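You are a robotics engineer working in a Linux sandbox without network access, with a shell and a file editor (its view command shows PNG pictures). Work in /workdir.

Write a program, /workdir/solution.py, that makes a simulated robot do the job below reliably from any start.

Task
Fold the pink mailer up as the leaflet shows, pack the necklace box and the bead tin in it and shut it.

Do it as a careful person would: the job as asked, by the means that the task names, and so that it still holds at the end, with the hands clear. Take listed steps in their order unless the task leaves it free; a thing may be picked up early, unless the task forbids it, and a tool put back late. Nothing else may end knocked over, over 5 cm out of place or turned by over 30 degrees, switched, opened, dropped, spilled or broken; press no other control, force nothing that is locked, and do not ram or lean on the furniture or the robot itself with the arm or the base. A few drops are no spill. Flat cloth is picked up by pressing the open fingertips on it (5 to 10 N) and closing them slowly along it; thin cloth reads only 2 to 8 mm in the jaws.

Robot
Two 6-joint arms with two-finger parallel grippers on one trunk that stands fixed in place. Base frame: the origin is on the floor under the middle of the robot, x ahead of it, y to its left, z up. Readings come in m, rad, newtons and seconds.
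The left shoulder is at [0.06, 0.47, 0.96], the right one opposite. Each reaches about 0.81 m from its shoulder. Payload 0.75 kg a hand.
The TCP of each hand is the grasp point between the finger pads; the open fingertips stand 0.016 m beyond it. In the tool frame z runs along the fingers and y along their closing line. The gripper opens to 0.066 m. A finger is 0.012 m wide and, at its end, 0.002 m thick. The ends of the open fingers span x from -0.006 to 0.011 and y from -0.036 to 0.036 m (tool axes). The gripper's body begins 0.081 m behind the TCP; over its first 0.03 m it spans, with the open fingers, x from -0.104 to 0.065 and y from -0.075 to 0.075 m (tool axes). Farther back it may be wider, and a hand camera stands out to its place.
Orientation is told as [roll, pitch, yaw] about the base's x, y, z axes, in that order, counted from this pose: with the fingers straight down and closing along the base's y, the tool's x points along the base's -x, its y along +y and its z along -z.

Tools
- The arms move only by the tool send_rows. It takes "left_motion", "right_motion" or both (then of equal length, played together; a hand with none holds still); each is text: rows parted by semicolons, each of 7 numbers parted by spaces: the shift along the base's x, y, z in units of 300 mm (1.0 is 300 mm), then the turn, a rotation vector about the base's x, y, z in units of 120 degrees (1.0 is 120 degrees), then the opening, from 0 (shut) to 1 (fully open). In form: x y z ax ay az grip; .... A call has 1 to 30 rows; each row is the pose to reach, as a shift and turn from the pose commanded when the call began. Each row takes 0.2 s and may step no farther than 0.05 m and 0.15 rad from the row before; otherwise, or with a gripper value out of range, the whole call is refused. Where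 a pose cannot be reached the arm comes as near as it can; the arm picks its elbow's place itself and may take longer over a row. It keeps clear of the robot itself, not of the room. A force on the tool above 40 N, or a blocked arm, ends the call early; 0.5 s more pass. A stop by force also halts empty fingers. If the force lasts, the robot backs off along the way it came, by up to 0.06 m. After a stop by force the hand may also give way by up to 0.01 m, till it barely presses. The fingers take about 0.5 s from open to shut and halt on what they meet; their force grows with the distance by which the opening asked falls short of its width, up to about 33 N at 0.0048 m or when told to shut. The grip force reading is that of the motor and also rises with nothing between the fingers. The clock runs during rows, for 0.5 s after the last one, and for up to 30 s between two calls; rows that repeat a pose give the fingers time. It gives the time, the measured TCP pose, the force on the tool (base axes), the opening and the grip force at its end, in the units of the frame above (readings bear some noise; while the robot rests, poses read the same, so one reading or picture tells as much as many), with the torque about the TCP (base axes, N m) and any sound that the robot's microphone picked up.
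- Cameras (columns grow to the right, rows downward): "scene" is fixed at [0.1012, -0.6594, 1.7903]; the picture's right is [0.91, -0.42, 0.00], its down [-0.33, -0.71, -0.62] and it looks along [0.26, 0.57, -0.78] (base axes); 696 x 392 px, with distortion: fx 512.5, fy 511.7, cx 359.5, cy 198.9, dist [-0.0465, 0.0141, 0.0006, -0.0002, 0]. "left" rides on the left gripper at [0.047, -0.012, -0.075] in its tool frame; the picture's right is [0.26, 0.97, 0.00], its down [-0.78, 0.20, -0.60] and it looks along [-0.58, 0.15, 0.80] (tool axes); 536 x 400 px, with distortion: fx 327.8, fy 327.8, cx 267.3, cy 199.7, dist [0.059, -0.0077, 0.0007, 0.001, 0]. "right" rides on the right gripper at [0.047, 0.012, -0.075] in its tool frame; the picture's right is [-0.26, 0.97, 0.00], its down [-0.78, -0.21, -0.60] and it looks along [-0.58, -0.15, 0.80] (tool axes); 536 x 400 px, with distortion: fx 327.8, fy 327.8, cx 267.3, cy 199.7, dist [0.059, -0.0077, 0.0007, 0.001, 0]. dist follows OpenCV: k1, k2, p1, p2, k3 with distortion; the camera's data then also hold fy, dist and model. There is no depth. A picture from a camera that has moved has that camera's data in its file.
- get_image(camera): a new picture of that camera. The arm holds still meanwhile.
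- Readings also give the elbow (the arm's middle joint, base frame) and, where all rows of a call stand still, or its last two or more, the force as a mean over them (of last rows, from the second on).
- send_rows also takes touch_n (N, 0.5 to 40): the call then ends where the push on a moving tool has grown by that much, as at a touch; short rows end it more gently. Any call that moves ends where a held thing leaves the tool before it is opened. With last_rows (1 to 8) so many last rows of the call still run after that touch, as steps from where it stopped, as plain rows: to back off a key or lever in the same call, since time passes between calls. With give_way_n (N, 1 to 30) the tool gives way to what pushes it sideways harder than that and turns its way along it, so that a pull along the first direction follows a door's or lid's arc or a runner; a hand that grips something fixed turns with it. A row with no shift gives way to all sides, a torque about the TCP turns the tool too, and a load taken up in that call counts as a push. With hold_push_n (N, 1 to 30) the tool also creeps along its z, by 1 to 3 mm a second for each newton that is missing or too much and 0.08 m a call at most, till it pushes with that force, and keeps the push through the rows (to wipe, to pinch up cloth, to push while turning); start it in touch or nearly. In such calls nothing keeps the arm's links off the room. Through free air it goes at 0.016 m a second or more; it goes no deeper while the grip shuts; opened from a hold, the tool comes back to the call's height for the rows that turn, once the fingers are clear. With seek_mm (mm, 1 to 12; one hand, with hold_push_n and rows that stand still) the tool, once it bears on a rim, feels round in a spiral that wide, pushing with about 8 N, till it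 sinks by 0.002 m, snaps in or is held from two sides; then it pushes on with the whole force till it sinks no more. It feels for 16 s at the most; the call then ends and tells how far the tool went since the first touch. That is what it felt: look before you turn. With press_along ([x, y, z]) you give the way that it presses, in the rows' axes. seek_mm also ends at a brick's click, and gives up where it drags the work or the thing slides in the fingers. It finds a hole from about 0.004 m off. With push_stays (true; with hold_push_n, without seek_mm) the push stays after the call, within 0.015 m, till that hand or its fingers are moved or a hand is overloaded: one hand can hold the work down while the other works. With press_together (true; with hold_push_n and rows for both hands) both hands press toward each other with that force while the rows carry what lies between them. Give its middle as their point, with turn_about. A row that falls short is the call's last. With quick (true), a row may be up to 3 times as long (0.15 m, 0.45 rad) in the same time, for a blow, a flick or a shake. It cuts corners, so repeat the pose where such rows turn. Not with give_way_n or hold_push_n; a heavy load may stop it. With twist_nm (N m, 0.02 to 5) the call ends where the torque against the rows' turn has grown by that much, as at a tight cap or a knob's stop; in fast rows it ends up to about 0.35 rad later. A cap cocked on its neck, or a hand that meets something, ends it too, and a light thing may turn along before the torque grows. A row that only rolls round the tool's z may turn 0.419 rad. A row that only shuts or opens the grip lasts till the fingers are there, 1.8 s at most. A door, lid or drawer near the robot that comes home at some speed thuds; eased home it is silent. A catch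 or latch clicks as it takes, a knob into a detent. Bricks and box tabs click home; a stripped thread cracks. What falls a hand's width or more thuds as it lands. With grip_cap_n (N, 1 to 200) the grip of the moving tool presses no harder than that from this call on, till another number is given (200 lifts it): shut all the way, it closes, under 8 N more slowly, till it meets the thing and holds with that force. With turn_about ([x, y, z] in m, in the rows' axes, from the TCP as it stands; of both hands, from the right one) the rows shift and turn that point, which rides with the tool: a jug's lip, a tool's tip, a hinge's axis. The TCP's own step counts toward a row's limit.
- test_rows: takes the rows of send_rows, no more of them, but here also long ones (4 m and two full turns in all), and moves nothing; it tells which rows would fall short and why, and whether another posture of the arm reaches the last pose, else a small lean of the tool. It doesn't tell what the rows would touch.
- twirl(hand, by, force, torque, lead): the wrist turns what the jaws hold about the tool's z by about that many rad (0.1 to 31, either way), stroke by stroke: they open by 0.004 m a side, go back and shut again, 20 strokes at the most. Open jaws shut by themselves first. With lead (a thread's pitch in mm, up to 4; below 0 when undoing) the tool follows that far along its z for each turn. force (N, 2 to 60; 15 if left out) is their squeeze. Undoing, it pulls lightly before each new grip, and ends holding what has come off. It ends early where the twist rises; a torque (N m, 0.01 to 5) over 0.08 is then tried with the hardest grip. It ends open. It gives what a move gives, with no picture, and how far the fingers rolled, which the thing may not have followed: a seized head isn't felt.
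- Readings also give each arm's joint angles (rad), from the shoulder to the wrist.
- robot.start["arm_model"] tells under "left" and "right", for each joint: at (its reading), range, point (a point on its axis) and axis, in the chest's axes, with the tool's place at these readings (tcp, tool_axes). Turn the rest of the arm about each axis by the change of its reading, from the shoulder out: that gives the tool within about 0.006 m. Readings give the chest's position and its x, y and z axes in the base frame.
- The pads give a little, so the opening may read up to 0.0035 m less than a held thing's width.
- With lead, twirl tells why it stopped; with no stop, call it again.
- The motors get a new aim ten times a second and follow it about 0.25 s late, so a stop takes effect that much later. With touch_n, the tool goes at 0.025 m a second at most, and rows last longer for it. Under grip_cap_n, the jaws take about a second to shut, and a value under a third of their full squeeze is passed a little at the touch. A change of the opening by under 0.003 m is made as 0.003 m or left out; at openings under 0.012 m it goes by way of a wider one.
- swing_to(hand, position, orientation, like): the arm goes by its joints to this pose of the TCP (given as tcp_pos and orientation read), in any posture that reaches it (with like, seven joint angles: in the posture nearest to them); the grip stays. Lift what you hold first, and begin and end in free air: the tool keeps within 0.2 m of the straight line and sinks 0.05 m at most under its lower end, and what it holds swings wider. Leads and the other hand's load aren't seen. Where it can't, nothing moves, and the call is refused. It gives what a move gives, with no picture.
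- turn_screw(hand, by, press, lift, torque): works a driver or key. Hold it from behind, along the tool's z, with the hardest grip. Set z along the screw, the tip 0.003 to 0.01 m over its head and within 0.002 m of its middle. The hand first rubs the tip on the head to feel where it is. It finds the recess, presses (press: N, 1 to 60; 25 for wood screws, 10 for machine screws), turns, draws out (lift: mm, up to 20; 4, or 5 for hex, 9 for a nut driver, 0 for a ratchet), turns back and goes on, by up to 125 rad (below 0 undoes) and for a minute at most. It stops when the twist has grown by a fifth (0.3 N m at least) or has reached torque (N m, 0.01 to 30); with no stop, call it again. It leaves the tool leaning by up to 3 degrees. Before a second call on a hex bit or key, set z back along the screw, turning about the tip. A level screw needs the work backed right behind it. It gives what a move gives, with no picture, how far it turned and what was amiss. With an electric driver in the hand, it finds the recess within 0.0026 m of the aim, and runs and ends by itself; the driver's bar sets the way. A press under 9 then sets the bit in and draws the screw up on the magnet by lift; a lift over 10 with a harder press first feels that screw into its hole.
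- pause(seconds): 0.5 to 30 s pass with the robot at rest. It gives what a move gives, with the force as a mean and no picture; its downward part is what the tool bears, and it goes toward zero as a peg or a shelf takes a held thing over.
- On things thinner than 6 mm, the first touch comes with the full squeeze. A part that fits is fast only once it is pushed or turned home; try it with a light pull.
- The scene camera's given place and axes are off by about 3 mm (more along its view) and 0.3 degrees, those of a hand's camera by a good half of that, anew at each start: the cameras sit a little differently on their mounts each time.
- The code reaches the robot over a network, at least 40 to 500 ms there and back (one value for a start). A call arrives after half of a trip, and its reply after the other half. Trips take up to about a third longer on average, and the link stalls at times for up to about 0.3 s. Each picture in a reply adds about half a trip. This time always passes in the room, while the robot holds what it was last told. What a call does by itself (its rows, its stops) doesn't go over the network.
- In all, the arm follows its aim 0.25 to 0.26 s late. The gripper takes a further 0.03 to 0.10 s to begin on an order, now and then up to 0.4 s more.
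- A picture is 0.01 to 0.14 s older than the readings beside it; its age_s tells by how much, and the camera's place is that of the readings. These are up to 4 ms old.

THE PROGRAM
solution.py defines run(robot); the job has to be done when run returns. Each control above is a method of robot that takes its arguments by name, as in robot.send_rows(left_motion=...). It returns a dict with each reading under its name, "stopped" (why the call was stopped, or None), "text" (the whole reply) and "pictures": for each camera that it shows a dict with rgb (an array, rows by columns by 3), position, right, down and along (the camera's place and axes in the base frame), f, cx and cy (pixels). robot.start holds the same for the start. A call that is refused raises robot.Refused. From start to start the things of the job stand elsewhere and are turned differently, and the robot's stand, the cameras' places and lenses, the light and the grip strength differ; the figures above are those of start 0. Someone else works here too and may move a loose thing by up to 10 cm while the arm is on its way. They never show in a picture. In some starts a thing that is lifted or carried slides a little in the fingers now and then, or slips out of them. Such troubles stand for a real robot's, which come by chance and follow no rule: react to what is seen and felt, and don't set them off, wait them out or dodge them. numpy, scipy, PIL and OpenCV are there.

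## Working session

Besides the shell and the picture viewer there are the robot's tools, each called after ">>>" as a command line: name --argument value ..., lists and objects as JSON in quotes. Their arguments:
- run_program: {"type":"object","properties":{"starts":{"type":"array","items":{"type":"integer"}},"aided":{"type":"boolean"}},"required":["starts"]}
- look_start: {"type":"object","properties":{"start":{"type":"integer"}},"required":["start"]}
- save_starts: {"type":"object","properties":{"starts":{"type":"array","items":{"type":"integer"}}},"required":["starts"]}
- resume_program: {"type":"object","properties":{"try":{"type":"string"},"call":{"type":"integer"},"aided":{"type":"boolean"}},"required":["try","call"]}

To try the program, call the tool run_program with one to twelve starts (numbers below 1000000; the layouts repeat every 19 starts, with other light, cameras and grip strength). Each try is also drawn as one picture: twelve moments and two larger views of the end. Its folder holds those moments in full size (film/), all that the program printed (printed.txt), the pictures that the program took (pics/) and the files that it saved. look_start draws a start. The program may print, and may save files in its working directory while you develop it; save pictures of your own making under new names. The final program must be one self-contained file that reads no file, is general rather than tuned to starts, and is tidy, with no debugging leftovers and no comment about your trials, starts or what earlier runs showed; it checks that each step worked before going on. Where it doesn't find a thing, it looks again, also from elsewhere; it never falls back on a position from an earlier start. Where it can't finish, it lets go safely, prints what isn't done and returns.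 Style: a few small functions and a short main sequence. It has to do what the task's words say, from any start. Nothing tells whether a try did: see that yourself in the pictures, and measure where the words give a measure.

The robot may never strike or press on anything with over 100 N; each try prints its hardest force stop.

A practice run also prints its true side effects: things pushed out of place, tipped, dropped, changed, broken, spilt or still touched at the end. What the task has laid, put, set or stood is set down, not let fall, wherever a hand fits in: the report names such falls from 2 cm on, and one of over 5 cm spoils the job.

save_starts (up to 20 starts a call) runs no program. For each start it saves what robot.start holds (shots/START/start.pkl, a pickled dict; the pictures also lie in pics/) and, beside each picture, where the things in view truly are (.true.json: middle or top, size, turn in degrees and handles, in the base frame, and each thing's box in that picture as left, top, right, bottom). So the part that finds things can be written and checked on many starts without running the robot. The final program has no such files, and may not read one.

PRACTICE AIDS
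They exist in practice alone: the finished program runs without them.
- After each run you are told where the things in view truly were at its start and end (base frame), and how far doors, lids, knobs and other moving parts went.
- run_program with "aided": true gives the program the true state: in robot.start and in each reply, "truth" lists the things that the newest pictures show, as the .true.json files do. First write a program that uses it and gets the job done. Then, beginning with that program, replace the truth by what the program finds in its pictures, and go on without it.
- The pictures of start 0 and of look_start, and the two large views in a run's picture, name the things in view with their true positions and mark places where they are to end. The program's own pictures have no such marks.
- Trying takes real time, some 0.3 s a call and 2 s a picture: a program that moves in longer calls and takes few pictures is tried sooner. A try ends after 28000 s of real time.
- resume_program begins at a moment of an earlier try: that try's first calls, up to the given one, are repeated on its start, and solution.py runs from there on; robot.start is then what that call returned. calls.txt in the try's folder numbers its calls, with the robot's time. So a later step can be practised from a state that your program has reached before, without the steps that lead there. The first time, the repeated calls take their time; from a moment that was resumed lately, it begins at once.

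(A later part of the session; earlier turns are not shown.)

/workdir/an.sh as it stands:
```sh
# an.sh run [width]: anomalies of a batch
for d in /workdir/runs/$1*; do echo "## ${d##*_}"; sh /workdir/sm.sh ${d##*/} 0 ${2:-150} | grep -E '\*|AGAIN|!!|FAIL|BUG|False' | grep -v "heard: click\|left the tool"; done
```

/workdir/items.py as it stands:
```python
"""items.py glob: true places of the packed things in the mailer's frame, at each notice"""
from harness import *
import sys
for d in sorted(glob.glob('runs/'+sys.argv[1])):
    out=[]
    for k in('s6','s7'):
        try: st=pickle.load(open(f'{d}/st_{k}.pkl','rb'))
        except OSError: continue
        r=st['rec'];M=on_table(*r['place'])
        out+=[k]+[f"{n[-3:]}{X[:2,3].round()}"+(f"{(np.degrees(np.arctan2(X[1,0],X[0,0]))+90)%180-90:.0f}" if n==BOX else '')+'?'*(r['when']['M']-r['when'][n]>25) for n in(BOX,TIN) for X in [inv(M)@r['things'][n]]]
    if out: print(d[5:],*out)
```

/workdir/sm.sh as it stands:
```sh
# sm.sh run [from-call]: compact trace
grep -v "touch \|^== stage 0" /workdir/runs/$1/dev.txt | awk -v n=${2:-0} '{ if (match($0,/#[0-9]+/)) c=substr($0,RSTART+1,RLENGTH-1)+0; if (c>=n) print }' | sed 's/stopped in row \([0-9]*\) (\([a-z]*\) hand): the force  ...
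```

>>> run_program --starts '[51,39,53,40,47,29,37,35]' --aided true

```text
start 51: the program ran to its end; ended at 2181 s after 964 calls; force stops 0; side effects: none; picture: runs/078_start51/film.png
truly, at the start (base frame, m): pink mailer middle [0.346, 0.279, 0.741], turned -72.0 degrees; necklace box middle [0.443, -0.03, 0.758], turned -57.0 degrees; pink mailer inside top [0.35, 0.28, 0.743], turned -72.0 degrees; bead tin middle [0.352, -0.08, 0.757], turned 119.0 degrees; blue bead board middle [0.408, -0.049, 0.744], turned -61.0 degrees; pink mailer back wall middle [0.435, 0.308, 0.741], turned to -0.0 degrees (shut 90.0, open 0.0); pink mailer left back ear middle [0.395, 0.424, 0.741], turned to 0.0 degrees (shut 90.0, open 0.0); pink mailer lid middle [0.522, 0.336, 0.741], turned to -0.0 degrees (shut 90.0, open 0.0); pink mailer left lid wing middle [0.488, 0.442, 0.741], turned to 0.0 degrees (shut 90.0, open 0.0); pink mailer right inner wall middle [0.409, 0.089, 0.741], turned to 0.0 degrees (shut 90.0, open 0.0); pink mailer left outer wall middle [0.306, 0.402, 0.741], turned to 0.0 degrees (shut 90.0, open 0.0); pink mailer right wall top middle [0.398, 0.122, 0.741], turned to 0.0 degrees (shut 90.0, open 0.0); pink mailer left wall top middle [0.295, 0.435, 0.741], turned to 0.0 degrees (shut 90.0, open 0.0); pink mailer tuck flap middle [0.605, 0.364, 0.741], turned to -0.0 degrees (shut 90.0, open 0.0); pink mailer right front ear middle [0.298, 0.134, 0.741], turned to -0.0 degrees (shut 90.0, open 0.0); pink mailer right back ear middle [0.472, 0.191, 0.741], turned to 0.0 degrees (shut 90.0, open 0.0)
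truly, at the end (base frame, m): pink mailer left wall top middle [0.284, 0.209, 0.804], turned to 90.9 degrees (shut 90.0, open 0.0); pink mailer left outer wall middle [0.282, 0.213, 0.773], turned to 89.6 degrees (shut 90.0, open 0.0); pink mailer left inner wall middle [0.285, 0.206, 0.773], turned to 88.4 degrees (shut 90.0, open 0.0); pink mailer left lid wing middle [0.288, 0.201, 0.779], turned to 92.0 degrees (shut 90.0, open 0.0); blue bead board middle [0.408, -0.049, 0.744], turned -61.0 degrees; pink mailer right wall top middle [0.364, 0.037, 0.805], turned to 88.2 degrees (shut 90.0, open 0.0); pink mailer right outer wall middle [0.365, 0.034, 0.773], turned to 89.6 degrees (shut 90.0, open 0.0); pink mailer right inner wall middle [0.362, 0.04, 0.774], turned to 91.2 degrees (shut 90.0, open 0.0); pink mailer right lid wing middle [0.36, 0.045, 0.779], turned to 92.4 degrees (shut 90.0, open 0.0); pink mailer lid middle [0.324, 0.123, 0.802], turned to 91.0 degrees (shut 90.0, open 0.0); pink mailer back wall middle [0.379, 0.149, 0.773], turned to 91.2 degrees (shut 90.0, open 0.0); teal t-shirt middle [0.63, -0.237, 0.772], its own corners (two of the hem, then the upper outer ends) [[0.634, -0.316, 0.741], [0.626, -0.244, 0.741], [0.728, -0.188, 0.741], [0.553, -0.292, 0.741]], the middle of its top edge [0.652, -0.153, 0.745], 20% lying open; pink mailer front wall middle [0.267, 0.097, 0.773], turned to 89.2 degrees (shut 90.0, open 0.0); pink mailer tuck flap middle [0.27, 0.098, 0.772], turned to 88.6 degrees (shut 90.0, open 0.0)
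truly, parts that move: pink mailer back wall turns from 90 (shut) to 0 (open) degrees: -0 at the start, -0.4 to 145.1 on the way, 91.2 at the end; pink mailer left back ear turns from 90 (shut) to 0 (open) degrees: 0 at the start, -52.2 to 151.1 on the way, 89.6 at the end; pink mailer lid turns from 90 (shut) to 0 (open) degrees: -0 at the start, -5.6 to 91 on the way, 91 at the end; pink mailer left lid wing turns from 90 (shut) to 0 (open) degrees: 0 at the start, -24 to 154.5 on the way, 92 at the end; pink mailer right inner wall turns from 90 (shut) to 0 (open) degrees: 0 at the start, 0 to 108 on the way, 91.2 at the end; pink mailer left outer wall turns from 90 (shut) to 0 (open) degrees: 0 at the start, -0.1 to 90.7 on the way, 89.6 at the end; pink mailer right wall top turns from 90 (shut) to 0 (open) degrees: 0 at the start, -0.2 to 98.5 on the way, 88.2 at the end; pink mailer left wall top turns from 90 (shut) to 0 (open) degrees: 0 at the start, 0 to 95 on the way, 90.9 at the end
OK #963 t2180 real3381 fixes[558, 605]

start 39: the program ran to its end; ended at 2168 s after 982 calls; force stops 0; side effects: none; picture: runs/078_start39/film.png
truly, at the start (base frame, m): pink mailer middle [0.449, 0.229, 0.741], turned -57.0 degrees; necklace box middle [0.509, -0.102, 0.758], turned -93.0 degrees; pink mailer inside top [0.452, 0.231, 0.743], turned -57.0 degrees; bead tin middle [0.406, -0.091, 0.757], turned 83.0 degrees; pink mailer left back ear middle [0.459, 0.382, 0.741], turned to 0.0 degrees (shut 90.0, open 0.0); pink mailer left outer wall middle [0.378, 0.338, 0.741], turned to 0.0 degrees (shut 90.0, open 0.0); pink mailer left wall top middle [0.359, 0.367, 0.741], turned to 0.0 degrees (shut 90.0, open 0.0); pink mailer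 left inner wall middle [0.34, 0.396, 0.741], turned to 0.0 degrees (shut 90.0, open 0.0); pink mailer left lid wing middle [0.544, 0.423, 0.741], turned to 0.0 degrees (shut 90.0, open 0.0); pink mailer back wall middle [0.527, 0.28, 0.741], turned to -0.0 degrees (shut 90.0, open 0.0); pink mailer left front ear middle [0.305, 0.282, 0.741], turned to -0.0 degrees (shut 90.0, open 0.0); pink mailer lid middle [0.603, 0.33, 0.741], turned to -0.0 degrees (shut 90.0, open 0.0); pink mailer front wall middle [0.371, 0.179, 0.741], turned to 0.0 degrees (shut 90.0, open 0.0); pink mailer tuck flap middle [0.677, 0.378, 0.741], turned to -0.0 degrees (shut 90.0, open 0.0); pink mailer right back ear middle [0.592, 0.177, 0.741], turned to 0.0 degrees (shut 90.0, open 0.0); pink mailer right lid wing middle [0.664, 0.238, 0.741], turned to 0.0 degrees (shut 90.0, open 0.0)
truly, at the end (base frame, m): pink mailer right wall top middle [0.356, 0.002, 0.805], turned to 89.7 degrees (shut 90.0, open 0.0); pink mailer left wall top middle [0.289, 0.18, 0.805], turned to 90.4 degrees (shut 90.0, open 0.0); blue bead board middle [0.47, -0.119, 0.744], turned -87.0 degrees; pink mailer left outer wall middle [0.287, 0.184, 0.773], turned to 89.6 degrees (shut 90.0, open 0.0); pink mailer right outer wall middle [0.357, -0.001, 0.773], turned to 89.6 degrees (shut 90.0, open 0.0); pink mailer right lid wing middle [0.353, 0.01, 0.779], turned to 89.6 degrees (shut 90.0, open 0.0); pink mailer right inner wall middle [0.355, 0.006, 0.774], turned to 89.6 degrees (shut 90.0, open 0.0); pink mailer left inner wall middle [0.29, 0.177, 0.773], turned to 88.9 degrees (shut 90.0, open 0.0); pink mailer left lid wing middle [0.292, 0.172, 0.779], turned to 93.1 degrees (shut 90.0, open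 0.0); pink mailer front wall middle [0.264, 0.069, 0.773], turned to 89.2 degrees (shut 90.0, open 0.0); pink mailer tuck flap middle [0.267, 0.07, 0.772], turned to 88.7 degrees (shut 90.0, open 0.0); pink mailer lid middle [0.323, 0.091, 0.802], turned to 90.9 degrees (shut 90.0, open 0.0); pink mailer back wall middle [0.379, 0.113, 0.773], turned to 91.2 degrees (shut 90.0, open 0.0)
truly, parts that move: pink mailer left back ear turns from 90 (shut) to 0 (open) degrees: 0 at the start, -51 to 150.4 on the way, 89.6 at the end; pink mailer left outer wall turns from 90 (shut) to 0 (open) degrees: 0 at the start, -0.2 to 90.4 on the way, 89.6 at the end; pink mailer left wall top turns from 90 (shut) to 0 (open) degrees: 0 at the start, 0 to 97.6 on the way, 90.4 at the end; pink mailer left inner wall turns from 90 (shut) to 0 (open) degrees: 0 at the start, 0 to 110 on the way, 88.9 at the end; pink mailer left lid wing turns from 90 (shut) to 0 (open) degrees: 0 at the start, -26.2 to 156.3 on the way, 93.1 at the end; pink mailer back wall turns from 90 (shut) to 0 (open) degrees: -0 at the start, -0.3 to 144.9 on the way, 91.2 at the end; pink mailer left front ear turns from 90 (shut) to 0 (open) degrees: -0 at the start, -54.1 to 139.6 on the way, 89.5 at the end; pink mailer lid turns from 90 (shut) to 0 (open) degrees: -0 at the start, -6.1 to 91 on the way, 90.9 at the end
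OK #981 t2168 real3033 fixes[452]

start 53: the program ran to its end; ended at 2473 s after 1050 calls; force stops 0; side effects: none; picture: runs/078_start53/film.png
truly, at the start (base frame, m): pink mailer middle [0.445, 0.272, 0.741], turned -69.0 degrees; necklace box middle [0.559, -0.135, 0.758], turned -74.0 degrees; pink mailer inside top [0.449, 0.273, 0.743], turned -69.0 degrees; bead tin middle [0.457, -0.157, 0.757], turned 102.0 degrees; pink mailer left outer wall middle [0.399, 0.393, 0.741], turned to 0.0 degrees (shut 90.0, open 0.0); pink mailer left wall top middle [0.387, 0.426, 0.741], turned to 0.0 degrees (shut 90.0, open 0.0); pink mailer left front ear middle [0.316, 0.354, 0.741], turned to -0.0 degrees (shut 90.0, open 0.0); pink mailer left back ear middle [0.488, 0.418, 0.741], turned to 0.0 degrees (shut 90.0, open 0.0); pink mailer front wall middle [0.359, 0.239, 0.741], turned to 0.0 degrees (shut 90.0, open 0.0); pink mailer back wall middle [0.533, 0.304, 0.741], turned to -0.0 degrees (shut 90.0, open 0.0); pink mailer left inner wall middle [0.375, 0.458, 0.741], turned to 0.0 degrees (shut 90.0, open 0.0); pink mailer left lid wing middle [0.58, 0.44, 0.741], turned to 0.0 degrees (shut 90.0, open 0.0); pink mailer right outer wall middle [0.491, 0.15, 0.741], turned to 0.0 degrees (shut 90.0, open 0.0); pink mailer lid middle [0.618, 0.337, 0.741], turned to -0.0 degrees (shut 90.0, open 0.0); pink mailer right front ear middle [0.403, 0.125, 0.741], turned to -0.0 degrees (shut 90.0, open 0.0); pink mailer right back ear middle [0.574, 0.189, 0.741], turned to 0.0 degrees (shut 90.0, open 0.0)
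truly, at the end (base frame, m): pink mailer right wall top middle [0.372, -0.003, 0.805], turned to 87.5 degrees (shut 90.0, open 0.0); pink mailer right outer wall middle [0.373, -0.006, 0.773], turned to 89.6 degrees (shut 90.0, open 0.0); pink mailer right lid wing middle [0.369, 0.005, 0.779], turned to 90.0 degrees (shut 90.0, open 0.0); pink mailer right inner wall middle [0.37, 0.001, 0.774], turned to 91.9 degrees (shut 90.0, open 0.0); pink mailer left wall top middle [0.295, 0.171, 0.804], turned to 91.8 degrees (shut 90.0, open 0.0); blue bead board middle [0.52, -0.157, 0.744], turned -72.0 degrees; pink mailer left outer wall middle [0.293, 0.174, 0.773], turned to 89.6 degrees (shut 90.0, open 0.0); pink mailer left inner wall middle [0.296, 0.168, 0.773], turned to 87.5 degrees (shut 90.0, open 0.0); pink mailer left lid wing middle [0.299, 0.162, 0.779], turned to 93.9 degrees (shut 90.0, open 0.0); pink mailer front wall middle [0.277, 0.059, 0.773], turned to 89.2 degrees (shut 90.0, open 0.0); pink mailer tuck flap middle [0.279, 0.06, 0.772], turned to 88.8 degrees (shut 90.0, open 0.0); pink mailer lid middle [0.333, 0.085, 0.802], turned to 90.8 degrees (shut 90.0, open 0.0); pink mailer back wall middle [0.389, 0.109, 0.773], turned to 91.2 degrees (shut 90.0, open 0.0)
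truly, parts that move: pink mailer left outer wall turns from 90 (shut) to 0 (open) degrees: 0 at the start, -0.5 to 90.4 on the way, 89.6 at the end; pink mailer left wall top turns from 90 (shut) to 0 (open) degrees: 0 at the start, 0 to 97.6 on the way, 91.8 at the end; pink mailer left front ear turns from 90 (shut) to 0 (open) degrees: -0 at the start, -52.9 to 160.2 on the way, 89.5 at the end; pink mailer left back ear turns from 90 (shut) to 0 (open) degrees: 0 at the start, -52.4 to 154.1 on the way, 89.6 at the end; pink mailer front wall turns from 90 (shut) to 0 (open) degrees: 0 at the start, -0.6 to 149.1 on the way, 89.2 at the end; pink mailer back wall turns from 90 (shut) to 0 (open) degrees: -0 at the start, -0.3 to 147.2 on the way, 91.2 at the end; pink mailer left inner wall turns from 90 (shut) to 0 (open) degrees: 0 at the start, 0 to 110.6 on the way, 87.5 at the end; pink mailer left lid wing turns from 90 (shut) to 0 (open) degrees: 0 at the start, -24.8 to 157.6 on the way, 93.9 at the end
OK #1049 t2472 real3438 fixes[511]

start 40: the program ran to its end; ended at 2096 s after 972 calls; force stops 0; side effects: none; picture: runs/078_start40/film.png
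truly, at the start (base frame, m): pink mailer middle [0.378, 0.106, 0.741], turned -67.0 degrees; necklace box middle [0.356, -0.25, 0.758], turned -136.0 degrees; pink mailer inside top [0.382, 0.107, 0.743], turned -67.0 degrees; bead tin middle [0.289, -0.171, 0.757], turned 40.0 degrees; pink mailer front wall middle [0.293, 0.07, 0.741], turned to 0.0 degrees (shut 90.0, open 0.0); pink mailer left outer wall middle [0.328, 0.226, 0.741], turned to 0.0 degrees (shut 90.0, open 0.0); pink mailer left front ear middle [0.247, 0.184, 0.741], turned to -0.0 degrees (shut 90.0, open 0.0); pink mailer left wall top middle [0.315, 0.258, 0.741], turned to 0.0 degrees (shut 90.0, open 0.0); pink mailer back wall middle [0.464, 0.142, 0.741], turned to -0.0 degrees (shut 90.0, open 0.0); pink mailer left back ear middle [0.416, 0.254, 0.741], turned to 0.0 degrees (shut 90.0, open 0.0); pink mailer left inner wall middle [0.302, 0.29, 0.741], turned to 0.0 degrees (shut 90.0, open 0.0); pink mailer right front ear middle [0.341, -0.042, 0.741], turned to -0.0 degrees (shut 90.0, open 0.0); blue bead board middle [0.331, -0.22, 0.744], turned -140.0 degrees; pink mailer right outer wall middle [0.428, -0.014, 0.741], turned to 0.0 degrees (shut 90.0, open 0.0); pink mailer right back ear middle [0.51, 0.028, 0.741], turned to 0.0 degrees (shut 90.0, open 0.0); pink mailer right wall top middle [0.442, -0.046, 0.741], turned to 0.0 degrees (shut 90.0, open 0.0)
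truly, at the end (base frame, m): pink mailer middle [0.312, 0.084, 0.741], turned -69.0 degrees; blue bead board middle [0.331, -0.22, 0.744], turned -140.0 degrees; pink mailer right wall top middle [0.347, -0.004, 0.805], turned to 86.3 degrees (shut 90.0, open 0.0); pink mailer right outer wall middle [0.348, -0.008, 0.773], turned to 89.6 degrees (shut 90.0, open 0.0); pink mailer right lid wing middle [0.344, 0.003, 0.779], turned to 89.1 degrees (shut 90.0, open 0.0); pink mailer right inner wall middle [0.346, -0.001, 0.774], turned to 93.0 degrees (shut 90.0, open 0.0); pink mailer left wall top middle [0.278, 0.173, 0.805], turned to 89.5 degrees (shut 90.0, open 0.0); pink mailer left outer wall middle [0.276, 0.176, 0.773], turned to 89.6 degrees (shut 90.0, open 0.0); pink mailer left inner wall middle [0.279, 0.169, 0.774], turned to 89.9 degrees (shut 90.0, open 0.0); pink mailer left lid wing middle [0.281, 0.164, 0.779], turned to 93.5 degrees (shut 90.0, open 0.0); pink mailer front wall middle [0.255, 0.062, 0.773], turned to 89.2 degrees (shut 90.0, open 0.0); pink mailer tuck flap middle [0.257, 0.063, 0.772], turned to 88.6 degrees (shut 90.0, open 0.0); pink mailer lid middle [0.313, 0.084, 0.802], turned to 91.0 degrees (shut 90.0, open 0.0); pink mailer back wall middle [0.369, 0.106, 0.773], turned to 91.2 degrees (shut 90.0, open 0.0); teal t-shirt middle [0.63, -0.337, 0.772], its own corners (two of the hem, then the upper outer ends) [[0.634, -0.416, 0.741], [0.626, -0.344, 0.741], [0.728, -0.288, 0.741], [0.553, -0.392, 0.741]], the middle of its top edge [0.652, -0.253, 0.745], 20% lying open
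truly, parts that move: pink mailer front wall turns from 90 (shut) to 0 (open) degrees: 0 at the start, -0.2 to 150.7 on the way, 89.2 at the end; pink mailer left outer wall turns from 90 (shut) to 0 (open) degrees: 0 at the start, -0.7 to 90.4 on the way, 89.6 at the end; pink mailer left front ear turns from 90 (shut) to 0 (open) degrees: -0 at the start, -53.3 to 155.7 on the way, 89.5 at the end; pink mailer left wall top turns from 90 (shut) to 0 (open) degrees: 0 at the start, 0 to 98.9 on the way, 89.5 at the end; pink mailer back wall turns from 90 (shut) to 0 (open) degrees: -0 at the start, -0.2 to 146.8 on the way, 91.2 at the end; pink mailer left back ear turns from 90 (shut) to 0 (open) degrees: 0 at the start, -53.2 to 150.8 on the way, 89.6 at the end; pink mailer left inner wall turns from 90 (shut) to 0 (open) degrees: 0 at the start, 0 to 110.2 on the way, 89.9 at the end; pink mailer right front ear turns from 90 (shut) to 0 (open) degrees: -0 at the start, -38.3 to 138.5 on the way, 89.5 at the end
OK #971 t2096 real2964 fixes[]

start 47: the program ran to its end; ended at 2139 s after 947 calls; force stops 0; side effects: none; picture: runs/078_start47/film.png
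truly, at the start (base frame, m): pink mailer middle [0.315, 0.223, 0.741], turned -67.0 degrees; necklace box middle [0.333, -0.182, 0.758], turned 12.0 degrees; pink mailer inside top [0.319, 0.225, 0.743], turned -67.0 degrees; bead tin middle [0.348, -0.285, 0.757], turned -172.0 degrees; pink mailer back wall middle [0.401, 0.26, 0.741], turned to -0.0 degrees (shut 90.0, open 0.0); pink mailer right outer wall middle [0.366, 0.104, 0.741], turned to 0.0 degrees (shut 90.0, open 0.0); pink mailer right back ear middle [0.447, 0.147, 0.741], turned to 0.0 degrees (shut 90.0, open 0.0); pink mailer front wall middle [0.23, 0.187, 0.741], turned to 0.0 degrees (shut 90.0, open 0.0); pink mailer right wall top middle [0.38, 0.072, 0.741], turned to 0.0 degrees (shut 90.0, open 0.0); pink mailer lid middle [0.485, 0.296, 0.741], turned to -0.0 degrees (shut 90.0, open 0.0); pink mailer right front ear middle [0.279, 0.075, 0.741], turned to -0.0 degrees (shut 90.0, open 0.0); pink mailer left outer wall middle [0.264, 0.343, 0.741], turned to 0.0 degrees (shut 90.0, open 0.0); pink mailer left back ear middle [0.351, 0.372, 0.741], turned to 0.0 degrees (shut 90.0, open 0.0); blue bead board middle [0.339, -0.222, 0.744], turned 8.0 degrees; pink mailer right lid wing middle [0.529, 0.195, 0.741], turned to 0.0 degrees (shut 90.0, open 0.0); pink mailer right inner wall middle [0.393, 0.04, 0.741], turned to 0.0 degrees (shut 90.0, open 0.0)
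truly, at the end (base frame, m): pink mailer middle [0.316, 0.09, 0.741], turned -68.0 degrees; blue bead board middle [0.339, -0.222, 0.744], turned 8.0 degrees; pink mailer right wall top middle [0.351, 0.002, 0.805], turned to 86.5 degrees (shut 90.0, open 0.0); pink mailer right outer wall middle [0.353, -0.001, 0.773], turned to 89.6 degrees (shut 90.0, open 0.0); pink mailer left wall top middle [0.281, 0.179, 0.804], turned to 92.2 degrees (shut 90.0, open 0.0); pink mailer right lid wing middle [0.349, 0.009, 0.779], turned to 89.1 degrees (shut 90.0, open 0.0); pink mailer right inner wall middle [0.35, 0.005, 0.774], turned to 92.9 degrees (shut 90.0, open 0.0); pink mailer left back ear middle [0.312, 0.191, 0.771], turned to 89.6 degrees (shut 90.0, open 0.0); pink mailer left outer wall middle [0.28, 0.182, 0.773], turned to 89.6 degrees (shut 90.0, open 0.0); pink mailer left inner wall middle [0.282, 0.175, 0.773], turned to 87.2 degrees (shut 90.0, open 0.0); pink mailer left lid wing middle [0.285, 0.17, 0.779], turned to 93.2 degrees (shut 90.0, open 0.0); pink mailer front wall middle [0.259, 0.067, 0.773], turned to 89.2 degrees (shut 90.0, open 0.0); pink mailer tuck flap middle [0.261, 0.068, 0.772], turned to 88.6 degrees (shut 90.0, open 0.0); pink mailer lid middle [0.316, 0.09, 0.802], turned to 91.0 degrees (shut 90.0, open 0.0); pink mailer back wall middle [0.373, 0.113, 0.773], turned to 91.2 degrees (shut 90.0, open 0.0); teal t-shirt middle [0.63, -0.287, 0.772], its own corners (two of the hem, then the upper outer ends) [[0.634, -0.366, 0.741], [0.626, -0.294, 0.741], [0.728, -0.238, 0.741], [0.553, -0.342, 0.741]], the middle of its top edge [0.652, -0.203, 0.745], 20% lying open
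truly, parts that move: pink mailer back wall turns from 90 (shut) to 0 (open) degrees: -0 at the start, -0 to 146.2 on the way, 91.2 at the end; pink mailer right outer wall turns from 90 (shut) to 0 (open) degrees: 0 at the start, -4 to 90.4 on the way, 89.6 at the end; pink mailer right back ear turns from 90 (shut) to 0 (open) degrees: 0 at the start, -23.9 to 158.1 on the way, 89.6 at the end; pink mailer front wall turns from 90 (shut) to 0 (open) degrees: 0 at the start, -0.7 to 152.1 on the way, 89.2 at the end; pink mailer right wall top turns from 90 (shut) to 0 (open) degrees: 0 at the start, -0.2 to 98.3 on the way, 86.5 at the end; pink mailer lid turns from 90 (shut) to 0 (open) degrees: -0 at the start, -5.6 to 91 on the way, 91 at the end; pink mailer right front ear turns from 90 (shut) to 0 (open) degrees: -0 at the start, -43.7 to 152.6 on the way, 89.5 at the end; pink mailer left outer wall turns from 90 (shut) to 0 (open) degrees: 0 at the start, -0.6 to 90.4 on the way, 89.6 at the end
OK #946 t2138 real3015 fixes[]

start 29: the program ran to its end; ended at 1951 s after 917 calls; force stops 0; side effects: none; picture: runs/078_start29/film.png
truly, at the start (base frame, m): pink mailer middle [0.315, 0.112, 0.741], turned -89.0 degrees; necklace box middle [0.33, -0.316, 0.758], turned 129.0 degrees; pink mailer inside top [0.319, 0.113, 0.743], turned -89.0 degrees; bead tin middle [0.415, -0.257, 0.757], turned -55.0 degrees; blue bead board middle [0.362, -0.293, 0.744], turned 125.0 degrees; pink mailer right inner wall middle [0.319, -0.087, 0.741], turned to 0.0 degrees (shut 90.0, open 0.0); pink mailer right wall top middle [0.318, -0.052, 0.741], turned to 0.0 degrees (shut 90.0, open 0.0); pink mailer right outer wall middle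 [0.317, -0.017, 0.741], turned to 0.0 degrees (shut 90.0, open 0.0); pink mailer right back ear middle [0.409, -0.008, 0.741], turned to 0.0 degrees (shut 90.0, open 0.0); pink mailer front wall middle [0.222, 0.11, 0.741], turned to 0.0 degrees (shut 90.0, open 0.0); pink mailer right front ear middle [0.226, -0.012, 0.741], turned to -0.0 degrees (shut 90.0, open 0.0); pink mailer back wall middle [0.408, 0.115, 0.741], turned to -0.0 degrees (shut 90.0, open 0.0); pink mailer right lid wing middle [0.502, 0.006, 0.741], turned to 0.0 degrees (shut 90.0, open 0.0); pink mailer left front ear middle [0.22, 0.233, 0.741], turned to -0.0 degrees (shut 90.0, open 0.0); pink mailer left outer wall middle [0.312, 0.242, 0.741], turned to 0.0 degrees (shut 90.0, open 0.0); teal t-shirt middle [0.63, -0.387, 0.772], its own corners (two of the hem, then the upper outer ends) [[0.635, -0.466, 0.741], [0.626, -0.394, 0.741], [0.728, -0.337, 0.741], [0.553, -0.442, 0.741]], the middle of its top edge [0.652, -0.303, 0.745], 20% lying open
truly, at the end (base frame, m): blue bead board middle [0.362, -0.293, 0.744], turned 125.0 degrees; pink mailer right wall top middle [0.359, -0.005, 0.805], turned to 86.4 degrees (shut 90.0, open 0.0); pink mailer right outer wall middle [0.36, -0.008, 0.773], turned to 89.6 degrees (shut 90.0, open 0.0); pink mailer right inner wall middle [0.357, -0.002, 0.774], turned to 92.9 degrees (shut 90.0, open 0.0); pink mailer right lid wing middle [0.356, 0.004, 0.779], turned to 93.4 degrees (shut 90.0, open 0.0); pink mailer left wall top middle [0.29, 0.172, 0.804], turned to 92.6 degrees (shut 90.0, open 0.0); pink mailer left outer wall middle [0.288, 0.175, 0.773], turned to 89.6 degrees (shut 90.0, open 0.0); pink mailer left inner wall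 middle [0.291, 0.169, 0.773], turned to 86.8 degrees (shut 90.0, open 0.0); pink mailer left lid wing middle [0.293, 0.163, 0.779], turned to 93.8 degrees (shut 90.0, open 0.0); pink mailer front wall middle [0.267, 0.061, 0.773], turned to 89.2 degrees (shut 90.0, open 0.0); pink mailer tuck flap middle [0.269, 0.062, 0.772], turned to 88.7 degrees (shut 90.0, open 0.0); pink mailer lid middle [0.324, 0.084, 0.802], turned to 91.0 degrees (shut 90.0, open 0.0); pink mailer back wall middle [0.381, 0.106, 0.773], turned to 91.2 degrees (shut 90.0, open 0.0); teal t-shirt middle [0.63, -0.387, 0.772], its own corners (two of the hem, then the upper outer ends) [[0.635, -0.466, 0.741], [0.626, -0.394, 0.741], [0.728, -0.337, 0.741], [0.553, -0.442, 0.741]], the middle of its top edge [0.652, -0.303, 0.745], 20% lying open
truly, parts that move: pink mailer right inner wall turns from 90 (shut) to 0 (open) degrees: 0 at the start, 0 to 106 on the way, 92.9 at the end; pink mailer right wall top turns from 90 (shut) to 0 (open) degrees: 0 at the start, -0.2 to 99.1 on the way, 86.4 at the end; pink mailer right outer wall turns from 90 (shut) to 0 (open) degrees: 0 at the start, -3.3 to 90.4 on the way, 89.6 at the end; pink mailer right back ear turns from 90 (shut) to 0 (open) degrees: 0 at the start, -27.8 to 159.7 on the way, 89.6 at the end; pink mailer front wall turns from 90 (shut) to 0 (open) degrees: 0 at the start, -0.1 to 153 on the way, 89.2 at the end; pink mailer right front ear turns from 90 (shut) to 0 (open) degrees: -0 at the start, -47.1 to 150.2 on the way, 89.5 at the end; pink mailer back wall turns from 90 (shut) to 0 (open) degrees: -0 at the start, -0 to 147.5 on the way, 91.2 at the end; pink mailer right lid wing turns from 90 (shut) to 0 (open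) degrees: 0 at the start, -2.3 to 156.7 on the way, 93.4 at the end
OK #916 t1951 real2711 fixes[]

start 37: the program ran to its end; ended at 2108 s after 955 calls; force stops 0; side effects: none; picture: runs/078_start37/film.png
truly, at the start (base frame, m): pink mailer middle [0.323, 0.196, 0.741], turned -70.0 degrees; necklace box middle [0.39, -0.205, 0.758], turned -62.0 degrees; pink mailer inside top [0.327, 0.197, 0.743], turned -70.0 degrees; bead tin middle [0.295, -0.248, 0.757], turned 114.0 degrees; pink mailer right inner wall middle [0.39, 0.008, 0.741], turned to 0.0 degrees (shut 90.0, open 0.0); pink mailer back wall middle [0.411, 0.227, 0.741], turned to -0.0 degrees (shut 90.0, open 0.0); pink mailer right wall top middle [0.379, 0.041, 0.741], turned to 0.0 degrees (shut 90.0, open 0.0); blue bead board middle [0.353, -0.222, 0.744], turned -66.0 degrees; pink mailer right front ear middle [0.278, 0.05, 0.741], turned to -0.0 degrees (shut 90.0, open 0.0); pink mailer right outer wall middle [0.367, 0.073, 0.741], turned to 0.0 degrees (shut 90.0, open 0.0); pink mailer right back ear middle [0.451, 0.111, 0.741], turned to 0.0 degrees (shut 90.0, open 0.0); pink mailer left back ear middle [0.369, 0.342, 0.741], turned to 0.0 degrees (shut 90.0, open 0.0); pink mailer front wall middle [0.236, 0.165, 0.741], turned to 0.0 degrees (shut 90.0, open 0.0); pink mailer left outer wall middle [0.28, 0.318, 0.741], turned to 0.0 degrees (shut 90.0, open 0.0); pink mailer lid middle [0.497, 0.258, 0.741], turned to -0.0 degrees (shut 90.0, open 0.0); pink mailer left wall top middle [0.268, 0.351, 0.741], turned to 0.0 degrees (shut 90.0, open 0.0)
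truly, at the end (base frame, m): blue bead board middle [0.353, -0.222, 0.744], turned -66.0 degrees; pink mailer right wall top middle [0.354, -0.005, 0.805], turned to 85.4 degrees (shut 90.0, open 0.0); pink mailer right outer wall middle [0.356, -0.008, 0.773], turned to 89.6 degrees (shut 90.0, open 0.0); pink mailer left wall top middle [0.29, 0.174, 0.804], turned to 91.2 degrees (shut 90.0, open 0.0); pink mailer right inner wall middle [0.353, -0.002, 0.774], turned to 93.9 degrees (shut 90.0, open 0.0); pink mailer right lid wing middle [0.351, 0.004, 0.779], turned to 92.7 degrees (shut 90.0, open 0.0); pink mailer left outer wall middle [0.289, 0.177, 0.773], turned to 89.6 degrees (shut 90.0, open 0.0); pink mailer left inner wall middle [0.291, 0.17, 0.773], turned to 88.1 degrees (shut 90.0, open 0.0); pink mailer left lid wing middle [0.294, 0.165, 0.779], turned to 94.3 degrees (shut 90.0, open 0.0); pink mailer front wall middle [0.264, 0.063, 0.773], turned to 89.2 degrees (shut 90.0, open 0.0); pink mailer tuck flap middle [0.267, 0.064, 0.772], turned to 88.6 degrees (shut 90.0, open 0.0); pink mailer lid middle [0.322, 0.084, 0.802], turned to 91.0 degrees (shut 90.0, open 0.0); pink mailer back wall middle [0.379, 0.105, 0.773], turned to 91.2 degrees (shut 90.0, open 0.0); teal t-shirt middle [0.63, -0.337, 0.772], its own corners (two of the hem, then the upper outer ends) [[0.635, -0.416, 0.741], [0.626, -0.344, 0.741], [0.728, -0.287, 0.741], [0.553, -0.392, 0.741]], the middle of its top edge [0.652, -0.253, 0.745], 20% lying open
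truly, parts that move: pink mailer right inner wall turns from 90 (shut) to 0 (open) degrees: 0 at the start, 0 to 110.4 on the way, 93.9 at the end; pink mailer back wall turns from 90 (shut) to 0 (open) degrees: -0 at the start, -0 to 145.7 on the way, 91.2 at the end; pink mailer right wall top turns from 90 (shut) to 0 (open) degrees: 0 at the start, -0.2 to 98.6 on the way, 85.4 at the end; pink mailer right front ear turns from 90 (shut) to 0 (open) degrees: -0 at the start, -39.9 to 149.7 on the way, 89.5 at the end; pink mailer right outer wall turns from 90 (shut) to 0 (open) degrees: 0 at the start, -4.7 to 90.4 on the way, 89.6 at the end; pink mailer right back ear turns from 90 (shut) to 0 (open) degrees: 0 at the start, -22.5 to 157.2 on the way, 89.6 at the end; pink mailer left back ear turns from 90 (shut) to 0 (open) degrees: 0 at the start, -50.5 to 153.6 on the way, 89.6 at the end; pink mailer front wall turns from 90 (shut) to 0 (open) degrees: 0 at the start, -0.3 to 151.1 on the way, 89.2 at the end
OK #954 t2108 real3003 fixes[432]

start 35: the program ran to its end; ended at 2201 s after 992 calls; force stops 0; side effects: none; picture: runs/078_start35/film.png
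truly, at the start (base frame, m): pink mailer middle [0.334, 0.113, 0.741], turned -93.0 degrees; necklace box middle [0.4, -0.348, 0.758], turned -141.0 degrees; pink mailer inside top [0.338, 0.113, 0.743], turned -93.0 degrees; bead tin middle [0.341, -0.262, 0.757], turned 35.0 degrees; blue bead board middle [0.377, -0.315, 0.744], turned -145.0 degrees; pink mailer front wall middle [0.241, 0.117, 0.741], turned to 0.0 degrees (shut 90.0, open 0.0); teal t-shirt middle [0.63, -0.387, 0.772], its own corners (two of the hem, then the upper outer ends) [[0.634, -0.466, 0.741], [0.626, -0.394, 0.741], [0.728, -0.338, 0.741], [0.553, -0.442, 0.741]], the middle of its top edge [0.652, -0.303, 0.745], 20% lying open; pink mailer right front ear middle [0.236, -0.005, 0.741], turned to -0.0 degrees (shut 90.0, open 0.0); pink mailer right outer wall middle [0.328, -0.017, 0.741], turned to 0.0 degrees (shut 90.0, open 0.0); pink mailer right wall top middle [0.326, -0.052, 0.741], turned to 0.0 degrees (shut 90.0, open 0.0); pink mailer back wall middle [0.427, 0.109, 0.741], turned to -0.0 degrees (shut 90.0, open 0.0); pink mailer left front ear middle [0.248, 0.24, 0.741], turned to -0.0 degrees (shut 90.0, open 0.0); pink mailer right inner wall middle [0.325, -0.086, 0.741], turned to 0.0 degrees (shut 90.0, open 0.0); pink mailer left outer wall middle [0.34, 0.243, 0.741], turned to 0.0 degrees (shut 90.0, open 0.0); pink mailer right back ear middle [0.42, -0.013, 0.741], turned to 0.0 degrees (shut 90.0, open 0.0); pink mailer left wall top middle [0.341, 0.278, 0.741], turned to 0.0 degrees (shut 90.0, open 0.0)
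truly, at the end (base frame, m): pink mailer middle [0.331, 0.084, 0.741], turned -69.0 degrees; blue bead board middle [0.377, -0.315, 0.744], turned -145.0 degrees; pink mailer right wall top middle [0.365, -0.005, 0.805], turned to 87.5 degrees (shut 90.0, open 0.0); pink mailer right outer wall middle [0.366, -0.008, 0.773], turned to 89.6 degrees (shut 90.0, open 0.0); pink mailer left wall top middle [0.297, 0.173, 0.805], turned to 86.9 degrees (shut 90.0, open 0.0); pink mailer right inner wall middle [0.363, -0.002, 0.774], turned to 91.8 degrees (shut 90.0, open 0.0); pink mailer right lid wing middle [0.362, 0.003, 0.779], turned to 90.6 degrees (shut 90.0, open 0.0); pink mailer left outer wall middle [0.296, 0.176, 0.773], turned to 89.6 degrees (shut 90.0, open 0.0); pink mailer left inner wall middle [0.299, 0.169, 0.774], turned to 92.4 degrees (shut 90.0, open 0.0); pink mailer left lid wing middle [0.301, 0.163, 0.779], turned to 95.3 degrees (shut 90.0, open 0.0); pink mailer front wall middle [0.273, 0.062, 0.773], turned to 89.2 degrees (shut 90.0, open 0.0); pink mailer tuck flap middle [0.276, 0.063, 0.772], turned to 88.7 degrees (shut 90.0, open 0.0); pink mailer lid middle [0.331, 0.084, 0.802], turned to 91.0 degrees (shut 90.0, open 0.0); pink mailer back wall middle [0.388, 0.105, 0.773], turned to 91.2 degrees (shut 90.0, open 0.0); teal t-shirt middle [0.63, -0.387, 0.772], its own corners (two of the hem, then the upper outer ends) [[0.634, -0.466, 0.741], [0.626, -0.394, 0.741], [0.728, -0.338, 0.741], [0.553, -0.442, 0.741]], the middle of its top edge [0.652, -0.303, 0.745], 20% lying open
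truly, parts that move: pink mailer front wall turns from 90 (shut) to 0 (open) degrees: 0 at the start, -0.8 to 149.3 on the way, 89.2 at the end; pink mailer right front ear turns from 90 (shut) to 0 (open) degrees: -0 at the start, -32.2 to 140.6 on the way, 89.5 at the end; pink mailer right outer wall turns from 90 (shut) to 0 (open) degrees: 0 at the start, -5.1 to 90.4 on the way, 89.6 at the end; pink mailer right wall top turns from 90 (shut) to 0 (open) degrees: 0 at the start, -0.2 to 99 on the way, 87.5 at the end; pink mailer back wall turns from 90 (shut) to 0 (open) degrees: -0 at the start, -0.3 to 145.8 on the way, 91.2 at the end; pink mailer left front ear turns from 90 (shut) to 0 (open) degrees: -0 at the start, -52.4 to 159.4 on the way, 89.5 at the end; pink mailer right inner wall turns from 90 (shut) to 0 (open) degrees: 0 at the start, 0 to 107.3 on the way, 91.8 at the end; pink mailer left outer wall turns from 90 (shut) to 0 (open) degrees: 0 at the start, -0.4 to 90.4 on the way, 89.6 at the end
OK #991 t2200 real3058 fixes[437]
```

```bash
cd /workdir; mkdir -p old; cp -r src old/src_078; sh an.sh 078 170; python3 items.py '078*'; for d in runs/078*; do echo -n "${d##*_}: "; grep -oE '^(drag|hold_flat|pinch_wall|carry|pry|sweep_ear|raise_side|roll_in|press_top|pack_once|swing_by_grip)' $d/dev.txt | sort | uniq -c | awk '{printf "%s=%s ",$2,$1}'; echo; done
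```

```text
## start29
 see #514 r1 M300,130,11 e[0.6 3. 1.3] back:88(90) Rbe:5(10) AGAIN
 see #794 l1 M325,84,22 e[-0.3 1.6 -0.3] lid:-0(-2) Lw:37(37) AGAIN
## start35
 see #437 l2 M420,150,-3 plan[-5. -1. 0.] e[-4.5 -2. -0.1] Lo:90(90) Lt:81(79) Li:99(83)* 
 see #597 r1 M301,131,13 plan[-5. -2. -0.] e[-5.2 -1.7 -0.3] Ro:-0?(8) Rt:1(0) Ri:1(0) AGAIN
 see #623 r1 M301,130,13 plan[-6. 0. 0.] e[-5.6 0.1 0.1] Ro:-0?(38) Rt:1(10) Ri:3(10) AGAIN
 see #688 r1 M329,86,21 plan[-5. -1. -0.] e[-5.1 -0.6 -0. ] AGAIN
 see #714 r1 M329,86,21 plan[-4. 0. -0.] e[-4.3 0.4 -0.4] AGAIN
 see #754 r1 M329,86,21 plan[-5. 0. -0.] e[-4.8 0.4 -0.3] AGAIN
 see #795 r1 M329,85,21 plan[-5. 1. -0.] e[-5.5 1.3 -0.5] AGAIN
## start37
 see #75 l1 M322,115,2 e[-2.3 -0.3 -0. ] AGAIN
 see #432 l2 M422,156,-2 e[-1.5 1.8 0.1] Lo:90(91) Lt:80(95)* Li:99(89) 
 see #589 r1 M298,130,11 e[-1. -0.4 0.8] Ro:13(8) Rt:1(0) Ri:1(0) AGAIN
 see #613 r1 M298,128,11 e[-2.5 2.7 0.3] Ro:30(38)* Rt:1(10) Ri:1(10) AGAIN
 see #687 r1 M323,84,22 e[-2.2 2.5 -0.1] AGAIN
 see #752 r1 M323,85,22 e[-0.2 2.7 0.1] AGAIN
 !! 925 ["left hand out of reach, approached as far as the arm can: row 1 (row 1: the arm would meet the robot's body; short by 0.004 m and 0.017 rad)"]
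## start39
 see #78 l1 M328,414,18 plan[-29. 47. -17.] e[-0.9 5.9 0.3] AGAIN
 see #452 l2 M411,223,-2 plan[1. 5. 1.] e[1.1 5.4 0.8] Lo:90(90) Lt:80(96)* Li:99(85) 
 see #637 r1 M298,247,12 plan[-2. 8. -0.] e[-2.3 8.4 -0. ] Ro:-0?(38) Rt:7(10) Ri:7(10) AGAIN
 !! 955 ["left hand out of reach, approached as far as the arm can: row 1 (row 1: the arm would meet the robot's body; short by 0.005 m and 0.017 rad)"]
## start40
 see #160 l1 M424,138,-2 e[-1.4 -2. -0.8] AGAIN
 see #670 r2 M323,83,22 e[-1.7 1.5 0. ] AGAIN
 see #885 r2 M314,81,21 plan[15. -2. 1.] e[0.4 0.4 0. ] lid:2(3) flap:84(85) Rw:40(41) AGAIN
 !! 945 ["left hand out of reach, approached as far as the arm can: row 29 (row 29: the arm would meet the robot's body; short by 0.003 m and 0.017 rad)", 'stopped in row
 !! 946 ["left hand out of reach, approached as far as the arm can: row 1 (row 1: the arm would meet the robot's body; short by 0.007 m and 0.017 rad)"]
 !! 949 ["left hand out of reach, approached as far as the arm can: row 2 (row 2: the arm would meet the robot's body; short by 0.006 m and 0.017 rad)"]
## start47
## start51
 !! 141 ["left hand out of reach, approached as far as the arm can: row 1 (row 1: the arm can't take that pose from this posture; short by 0.0 m and 0.052 rad)"]
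 !! 291 ["left hand out of reach, approached as far as the arm can: row 5 (row 5: the arm can't take that pose from this posture; short by 0.007 m and 0.017 rad"]
 !! 292 ["left hand out of reach, approached as far as the arm can: row 1 (row 1: the arm can't take that pose from this posture; short by 0.016 m and 0.017 rad"]
 !! 314 ["left hand out of reach, approached as far as the arm can: row 3 (row 3: the arm can't take that pose from this posture; short by 0.004 m and 0.017 rad"]
 !! 315 ["left hand out of reach, approached as far as the arm can: row 1 (row 1: the arm can't take that pose from this posture; short by 0.013 m and 0.017 rad"]
 !! 338 ["left hand out of reach, approached as far as the arm can: row 3 (row 3: the arm can't take that pose from this posture; short by 0.003 m and 0.035 rad"]
 !! 509 ['right hand out of reach, approached as far as the arm can: row 3 (row 3: joint 2 at its end (1 is at the shoulder); short by 0.01 m and 0.0 rad)']
 !! 510 ['right hand out of reach, approached as far as the arm can: row 1 (row 1: joint 2 at its end (1 is at the shoulder); short by 0.007 m and 0.0 rad)']
 !! 511 ['right hand out of reach, approached as far as the arm can: row 2 (row 2: joint 2 at its end (1 is at the shoulder); short by 0.007 m and 0.017 rad)']
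 !! 523 ['right hand out of reach, approached as far as the arm can: row 1 (row 1: joint 2 at its end (1 is at the shoulder); short by 0.01 m and 0.0 rad)']
 !! 524 ['right hand out of reach, approached as far as the arm can: row 1 (row 1: joint 2 at its end (1 is at the shoulder); short by 0.009 m and 0.052 rad)']
 see #558 r2 M297,280,11 e[0.1 4.2 0.3] back:88(90) Rfe:74(89)* Rbe:90(90) Rw:1(0) 
 see #595 r1 M297,282,12 e[0.1 2.2 -0.7] Ro:-0?(8) Rt:5(0) Ri:1(0) AGAIN
 see #601 r2 M297,282,12 e[0.1 2.2 -0.7] Ro:-0?(8) Rt:5(0) Ri:1(0) AGAIN
 see #605 r3 M297,282,12 e[0.4 2.5 -0.9] Lw:0(-8)* Rw:1(-11)* 
 see #624 r1 M296,279,11 plan[1. 6. 0.] e[1.4 5.5 0.1] Ro:-0?(38) Rt:6(10) Ri:5(10) AGAIN
 !! 936 ["left hand out of reach, approached as far as the arm can: row 1 (row 1: the arm would meet the robot's body; short by 0.004 m and 0.017 rad)"]
## start53
 see #511 l2 M437,172,-4 plan[-8. -5. -0.] e[-7. -4.1 -0.4] Lo:90(89) Lt:80(101)* Li:100(84)* 
 see #906 l1 M330,88,23 plan[-5. -3. -0.] e[-4.9 -3.4 -0.3] lid:-0(-2) Lw:36(37) AGAIN
 !! 1023 ["left hand out of reach, approached as far as the arm can: row 1 (row 1: the arm would meet the robot's body; short by 0.004 m and 0.017 rad)"]
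078_start29 s6 box[ 13. -28.]0 tin[12. 34.] s7 box[ 12. -27.]-1 tin[11. 34.]
078_start35 s6 box[ 11. -34.]2 tin[14. 36.] s7 box[ 11. -34.]1 tin[14. 35.]
078_start37 s6 box[  7. -31.]-2 tin[14. 34.] s7 box[  8. -31.]-2 tin[15. 34.]
078_start39 s6 box[ 11. -32.]0 tin[10. 36.] s7 box[ 11. -33.]0 tin[10. 35.]
078_start40 s6 box[  9. -31.]1 tin[11. 33.] s7 box[  9. -32.]2 tin[ 9. 40.]
078_start47 s6 box[ 10. -32.]1 tin[14. 38.] s7 box[ 11. -31.]1 tin[14. 39.]
078_start51 s6 box[  9. -31.]-2 tin[16. 38.] s7 box[ 10. -31.]-1 tin[16. 38.]
078_start53 s6 box[ 11. -28.]-2 tin[13. 36.] s7 box[ 11. -28.]-2 tin[13. 36.]
start29: carry=2 drag=2 hold_flat=2 pack_once=2 pinch_wall=5 press_top=2 pry=4 raise_side=2 roll_in=2 sweep_ear=2 swing_by_grip=3 
start35: carry=2 drag=2 hold_flat=2 pack_once=3 pinch_wall=5 press_top=2 pry=4 raise_side=2 roll_in=2 sweep_ear=2 swing_by_grip=3 
start37: carry=2 drag=2 hold_flat=2 pack_once=2 pinch_wall=5 press_top=2 pry=4 raise_side=2 roll_in=2 sweep_ear=2 swing_by_grip=3 
start39: carry=3 drag=2 hold_flat=2 pack_once=2 pinch_wall=6 press_top=2 pry=4 raise_side=2 roll_in=2 sweep_ear=2 swing_by_grip=3 
start40: carry=3 drag=2 hold_flat=2 pack_once=2 pinch_wall=6 press_top=2 pry=4 raise_side=2 roll_in=2 sweep_ear=2 swing_by_grip=3 
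start47: carry=2 drag=2 hold_flat=2 pack_once=2 pinch_wall=5 press_top=2 pry=4 raise_side=2 roll_in=2 sweep_ear=2 swing_by_grip=3 
start51: carry=3 drag=2 hold_flat=2 pack_once=2 pinch_wall=6 press_top=2 pry=4 raise_side=2 roll_in=2 sweep_ear=2 swing_by_grip=3 
start53: carry=2 drag=2 hold_flat=2 pack_once=2 pinch_wall=5 press_top=2 pry=5 raise_side=2 roll_in=2 sweep_ear=2 swing_by_grip=3 
```

```bash
cd /workdir; sh sm.sh 078_start39 0 130 | head -22; echo; sh sm.sh 078_start35 680 130 | head -32; echo; sh sm.sh 078_start40 860 200
```

```text
 calib #3 True M[449. 229. 33.] e[0.6 7.1 -0.8]
 calib #54 True M[449. 229. 33.] e[-0.3 7.4 0.5]
 spot #59 board True [469. -98. 740.] [4.7 10.4 0. ] 1
 spot #64 board True [469. -98. 740.] [4.7 10.4 0. ] 1
== stage 1 the back wall #64 real89
drag #64 (320, 130, 0)
 see #78 l1 M328,414,18 plan[-29. 47. -17.] e[-0.9 5.9 0.3] AGAIN
 see #81 l2 M328,414,18 plan[-1. 6. 0.] e[-0.7 5.5 0.4] 
 see #96 l1 M318,247,6 plan[-22. -14. -7.] e[0. 6. 0.1] 
 see #106 l1 M305,174,2 plan[-10. -14. -2.] e[1.5 5.9 0.5] 
hold_flat #106 (25, -200)
 see #115 l1 M306,176,2 e[1. 5.7 0.5] 
raise_end_wall #115 1
pry #115 left left_back_ear (82, 152)
 see #147 l1 M307,173,2 plan[-0. 9. 0.] e[0. 5.8 -0.1] Lbe:18(18) 
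 see #181 l2 M305,175,2 e[1.2 4.6 0.3] back:85(86) Lbe:3(3) Rbe:-9(-11) 
== stage 2 the front wall #183 real438
drag #183 (422, 130, -3)
 see #199 l1 M413,224,-2 plan[11. 21. -1.] e[0.8 5.8 0.3] 
hold_flat #199 (-25, -200)
 see #209 l1 M413,225,-2 plan[1. 5. 0.] e[1.3 5.2 0.5] 
raise_end_wall #209 -1

 see #688 r1 M329,86,21 plan[-5. -1. -0.] e[-5.1 -0.6 -0. ] AGAIN
 see #691 r2 M329,86,21 plan[-5. -1. -0.] e[-4.3 0.4 -0.4] 
 spot #694 necklace box True [400. -348. 748.] [-8. 0.1 0. ] 0
pack_once #694 necklace box
 spot #697 necklace box True [400. -348. 748.] [-3. -1.9 0. ] 0
 see #714 r1 M329,86,21 plan[-4. 0. -0.] e[-4.3 0.4 -0.4] AGAIN
 see #718 r2 M329,86,21 plan[-4. 0. -0.] e[-4.8 0.4 -0.3] 
 spot #723 necklace box True [406. -345. 748.] [-3. -0.9 0. ] 0
pack_once #723 necklace box
 spot #729 necklace box True [406. -345. 748.] [-5. -0.9 0. ] 0
 see #754 r1 M329,86,21 plan[-5. 0. -0.] e[-4.8 0.4 -0.3] AGAIN
 see #759 r2 M329,86,21 plan[-5. 0. -0.] e[-5.5 0.3 -0.5] 
 spot #762 necklace box True [350. 65. 743.] [-3.8 -1.7 -0.2] 0
 spot #767 bead tin True [341. -262. 748.] [-6. -0.9 0. ] 55
pack_once #767 bead tin
 spot #771 bead tin True [341. -262. 748.] [-6. -0.9 0. ] 55
 see #795 r1 M329,85,21 plan[-5. 1. -0.] e[-5.5 1.3 -0.5] AGAIN
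 see #799 r2 M329,85,21 plan[-5. 1. -0.] e[-5.3 0.6 -0.5] 
 spot #804 bead tin True [329. 124. 743.] [-4.7 -0.3 -0.2] -15
== stage 6 the flap and the wings #804 real2202
pinch_wall #804 -1 42
 see #823 l2 M329,86,21 plan[-5. -0. -0.] e[-3.9 -0.9 -0.7] lid:-0(-1) flap:-0(2) Lw:0(-1) 
fold_flap #823 t1813
swing_by_grip #823 left flap 145
 see #847 l2 M330,85,20 plan[-5. 0. 0.] e[-5.5 -0.5 -0.2] lid:-1(-2) flap:85(86) Lw:-13(-15) 
fold_wing #847 1
swing_by_grip #847 left left_wing 70
 see #864 l1 M329,84,20 plan[-4. 0. -0.] e[-3. -1. -0.2] lid:-0(-1) Lw:36(35) 
 see #879 l2 M330,84,20 plan[-4. -1. -0.] e[-5. 0. -0.2] lid:-0(-1) flap:85(86) Lw:95(95) 
pinch_wall #884 1 42
 see #906 r2 M329,84,20 plan[-4. 0. -0.] e[-4. 1.5 -0.5] lid:-0(-1) Rw:1(0) 
fold_wing #906 -1

 see #865 r1 M324,77,22 e[5.1 2.1 0.2] lid:-0(-1) Rw:-1?(37) 
 see #885 r2 M314,81,21 plan[15. -2. 1.] e[0.4 0.4 0. ] lid:2(3) flap:84(85) Rw:40(41) AGAIN
 see #889 r3 M314,82,21 e[1.1 -0.1 0. ] 
 !! 901 ['stopped in row 4 (right hand): the held thing left the tool; the commanded pose is now the measured one']
 see #917 r2 M314,83,21 e[2.3 0.1 0.1] lid:2(2) flap:84(85) Rw:88(87) 
== stage 7 shutting the lid #923 real2840
 see #933 l2 M314,83,21 e[0.4 -0.5 1.2] lid:2(3) flap:84(85) 
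shut_lid #933 t2021
 !! 945 ["left hand out of reach, approached as far as the arm can: row 29 (row 29: the arm would meet the robot's body; short by 0.003 m and 0.017 rad)", 'stopped in row 29 (left hand): the held thin
 !! 946 ["left hand out of reach, approached as far as the arm can: row 1 (row 1: the arm would meet the robot's body; short by 0.007 m and 0.017 rad)"]
 !! 949 ["left hand out of reach, approached as far as the arm can: row 2 (row 2: the arm would meet the robot's body; short by 0.006 m and 0.017 rad)"]
 see #961 l2 M312,84,21 e[-0.4 0. 1.2] lid:91(92) flap:89(89) 
== end OK #971 real2964
 peek end #972 M[312. 84. 21.] tilt0 front:89.2 back:91.2? lid:91.0? flap:88.6 Lfe:89.5? Lbe:89.6? Lo:89.6 Lt:89.5 Li:89.9 Lw:93.5 Rfe:89.5 Rbe:89.6? Ro:89.6 Rt:86.3 Ri:93.0 Rw:89.1
```

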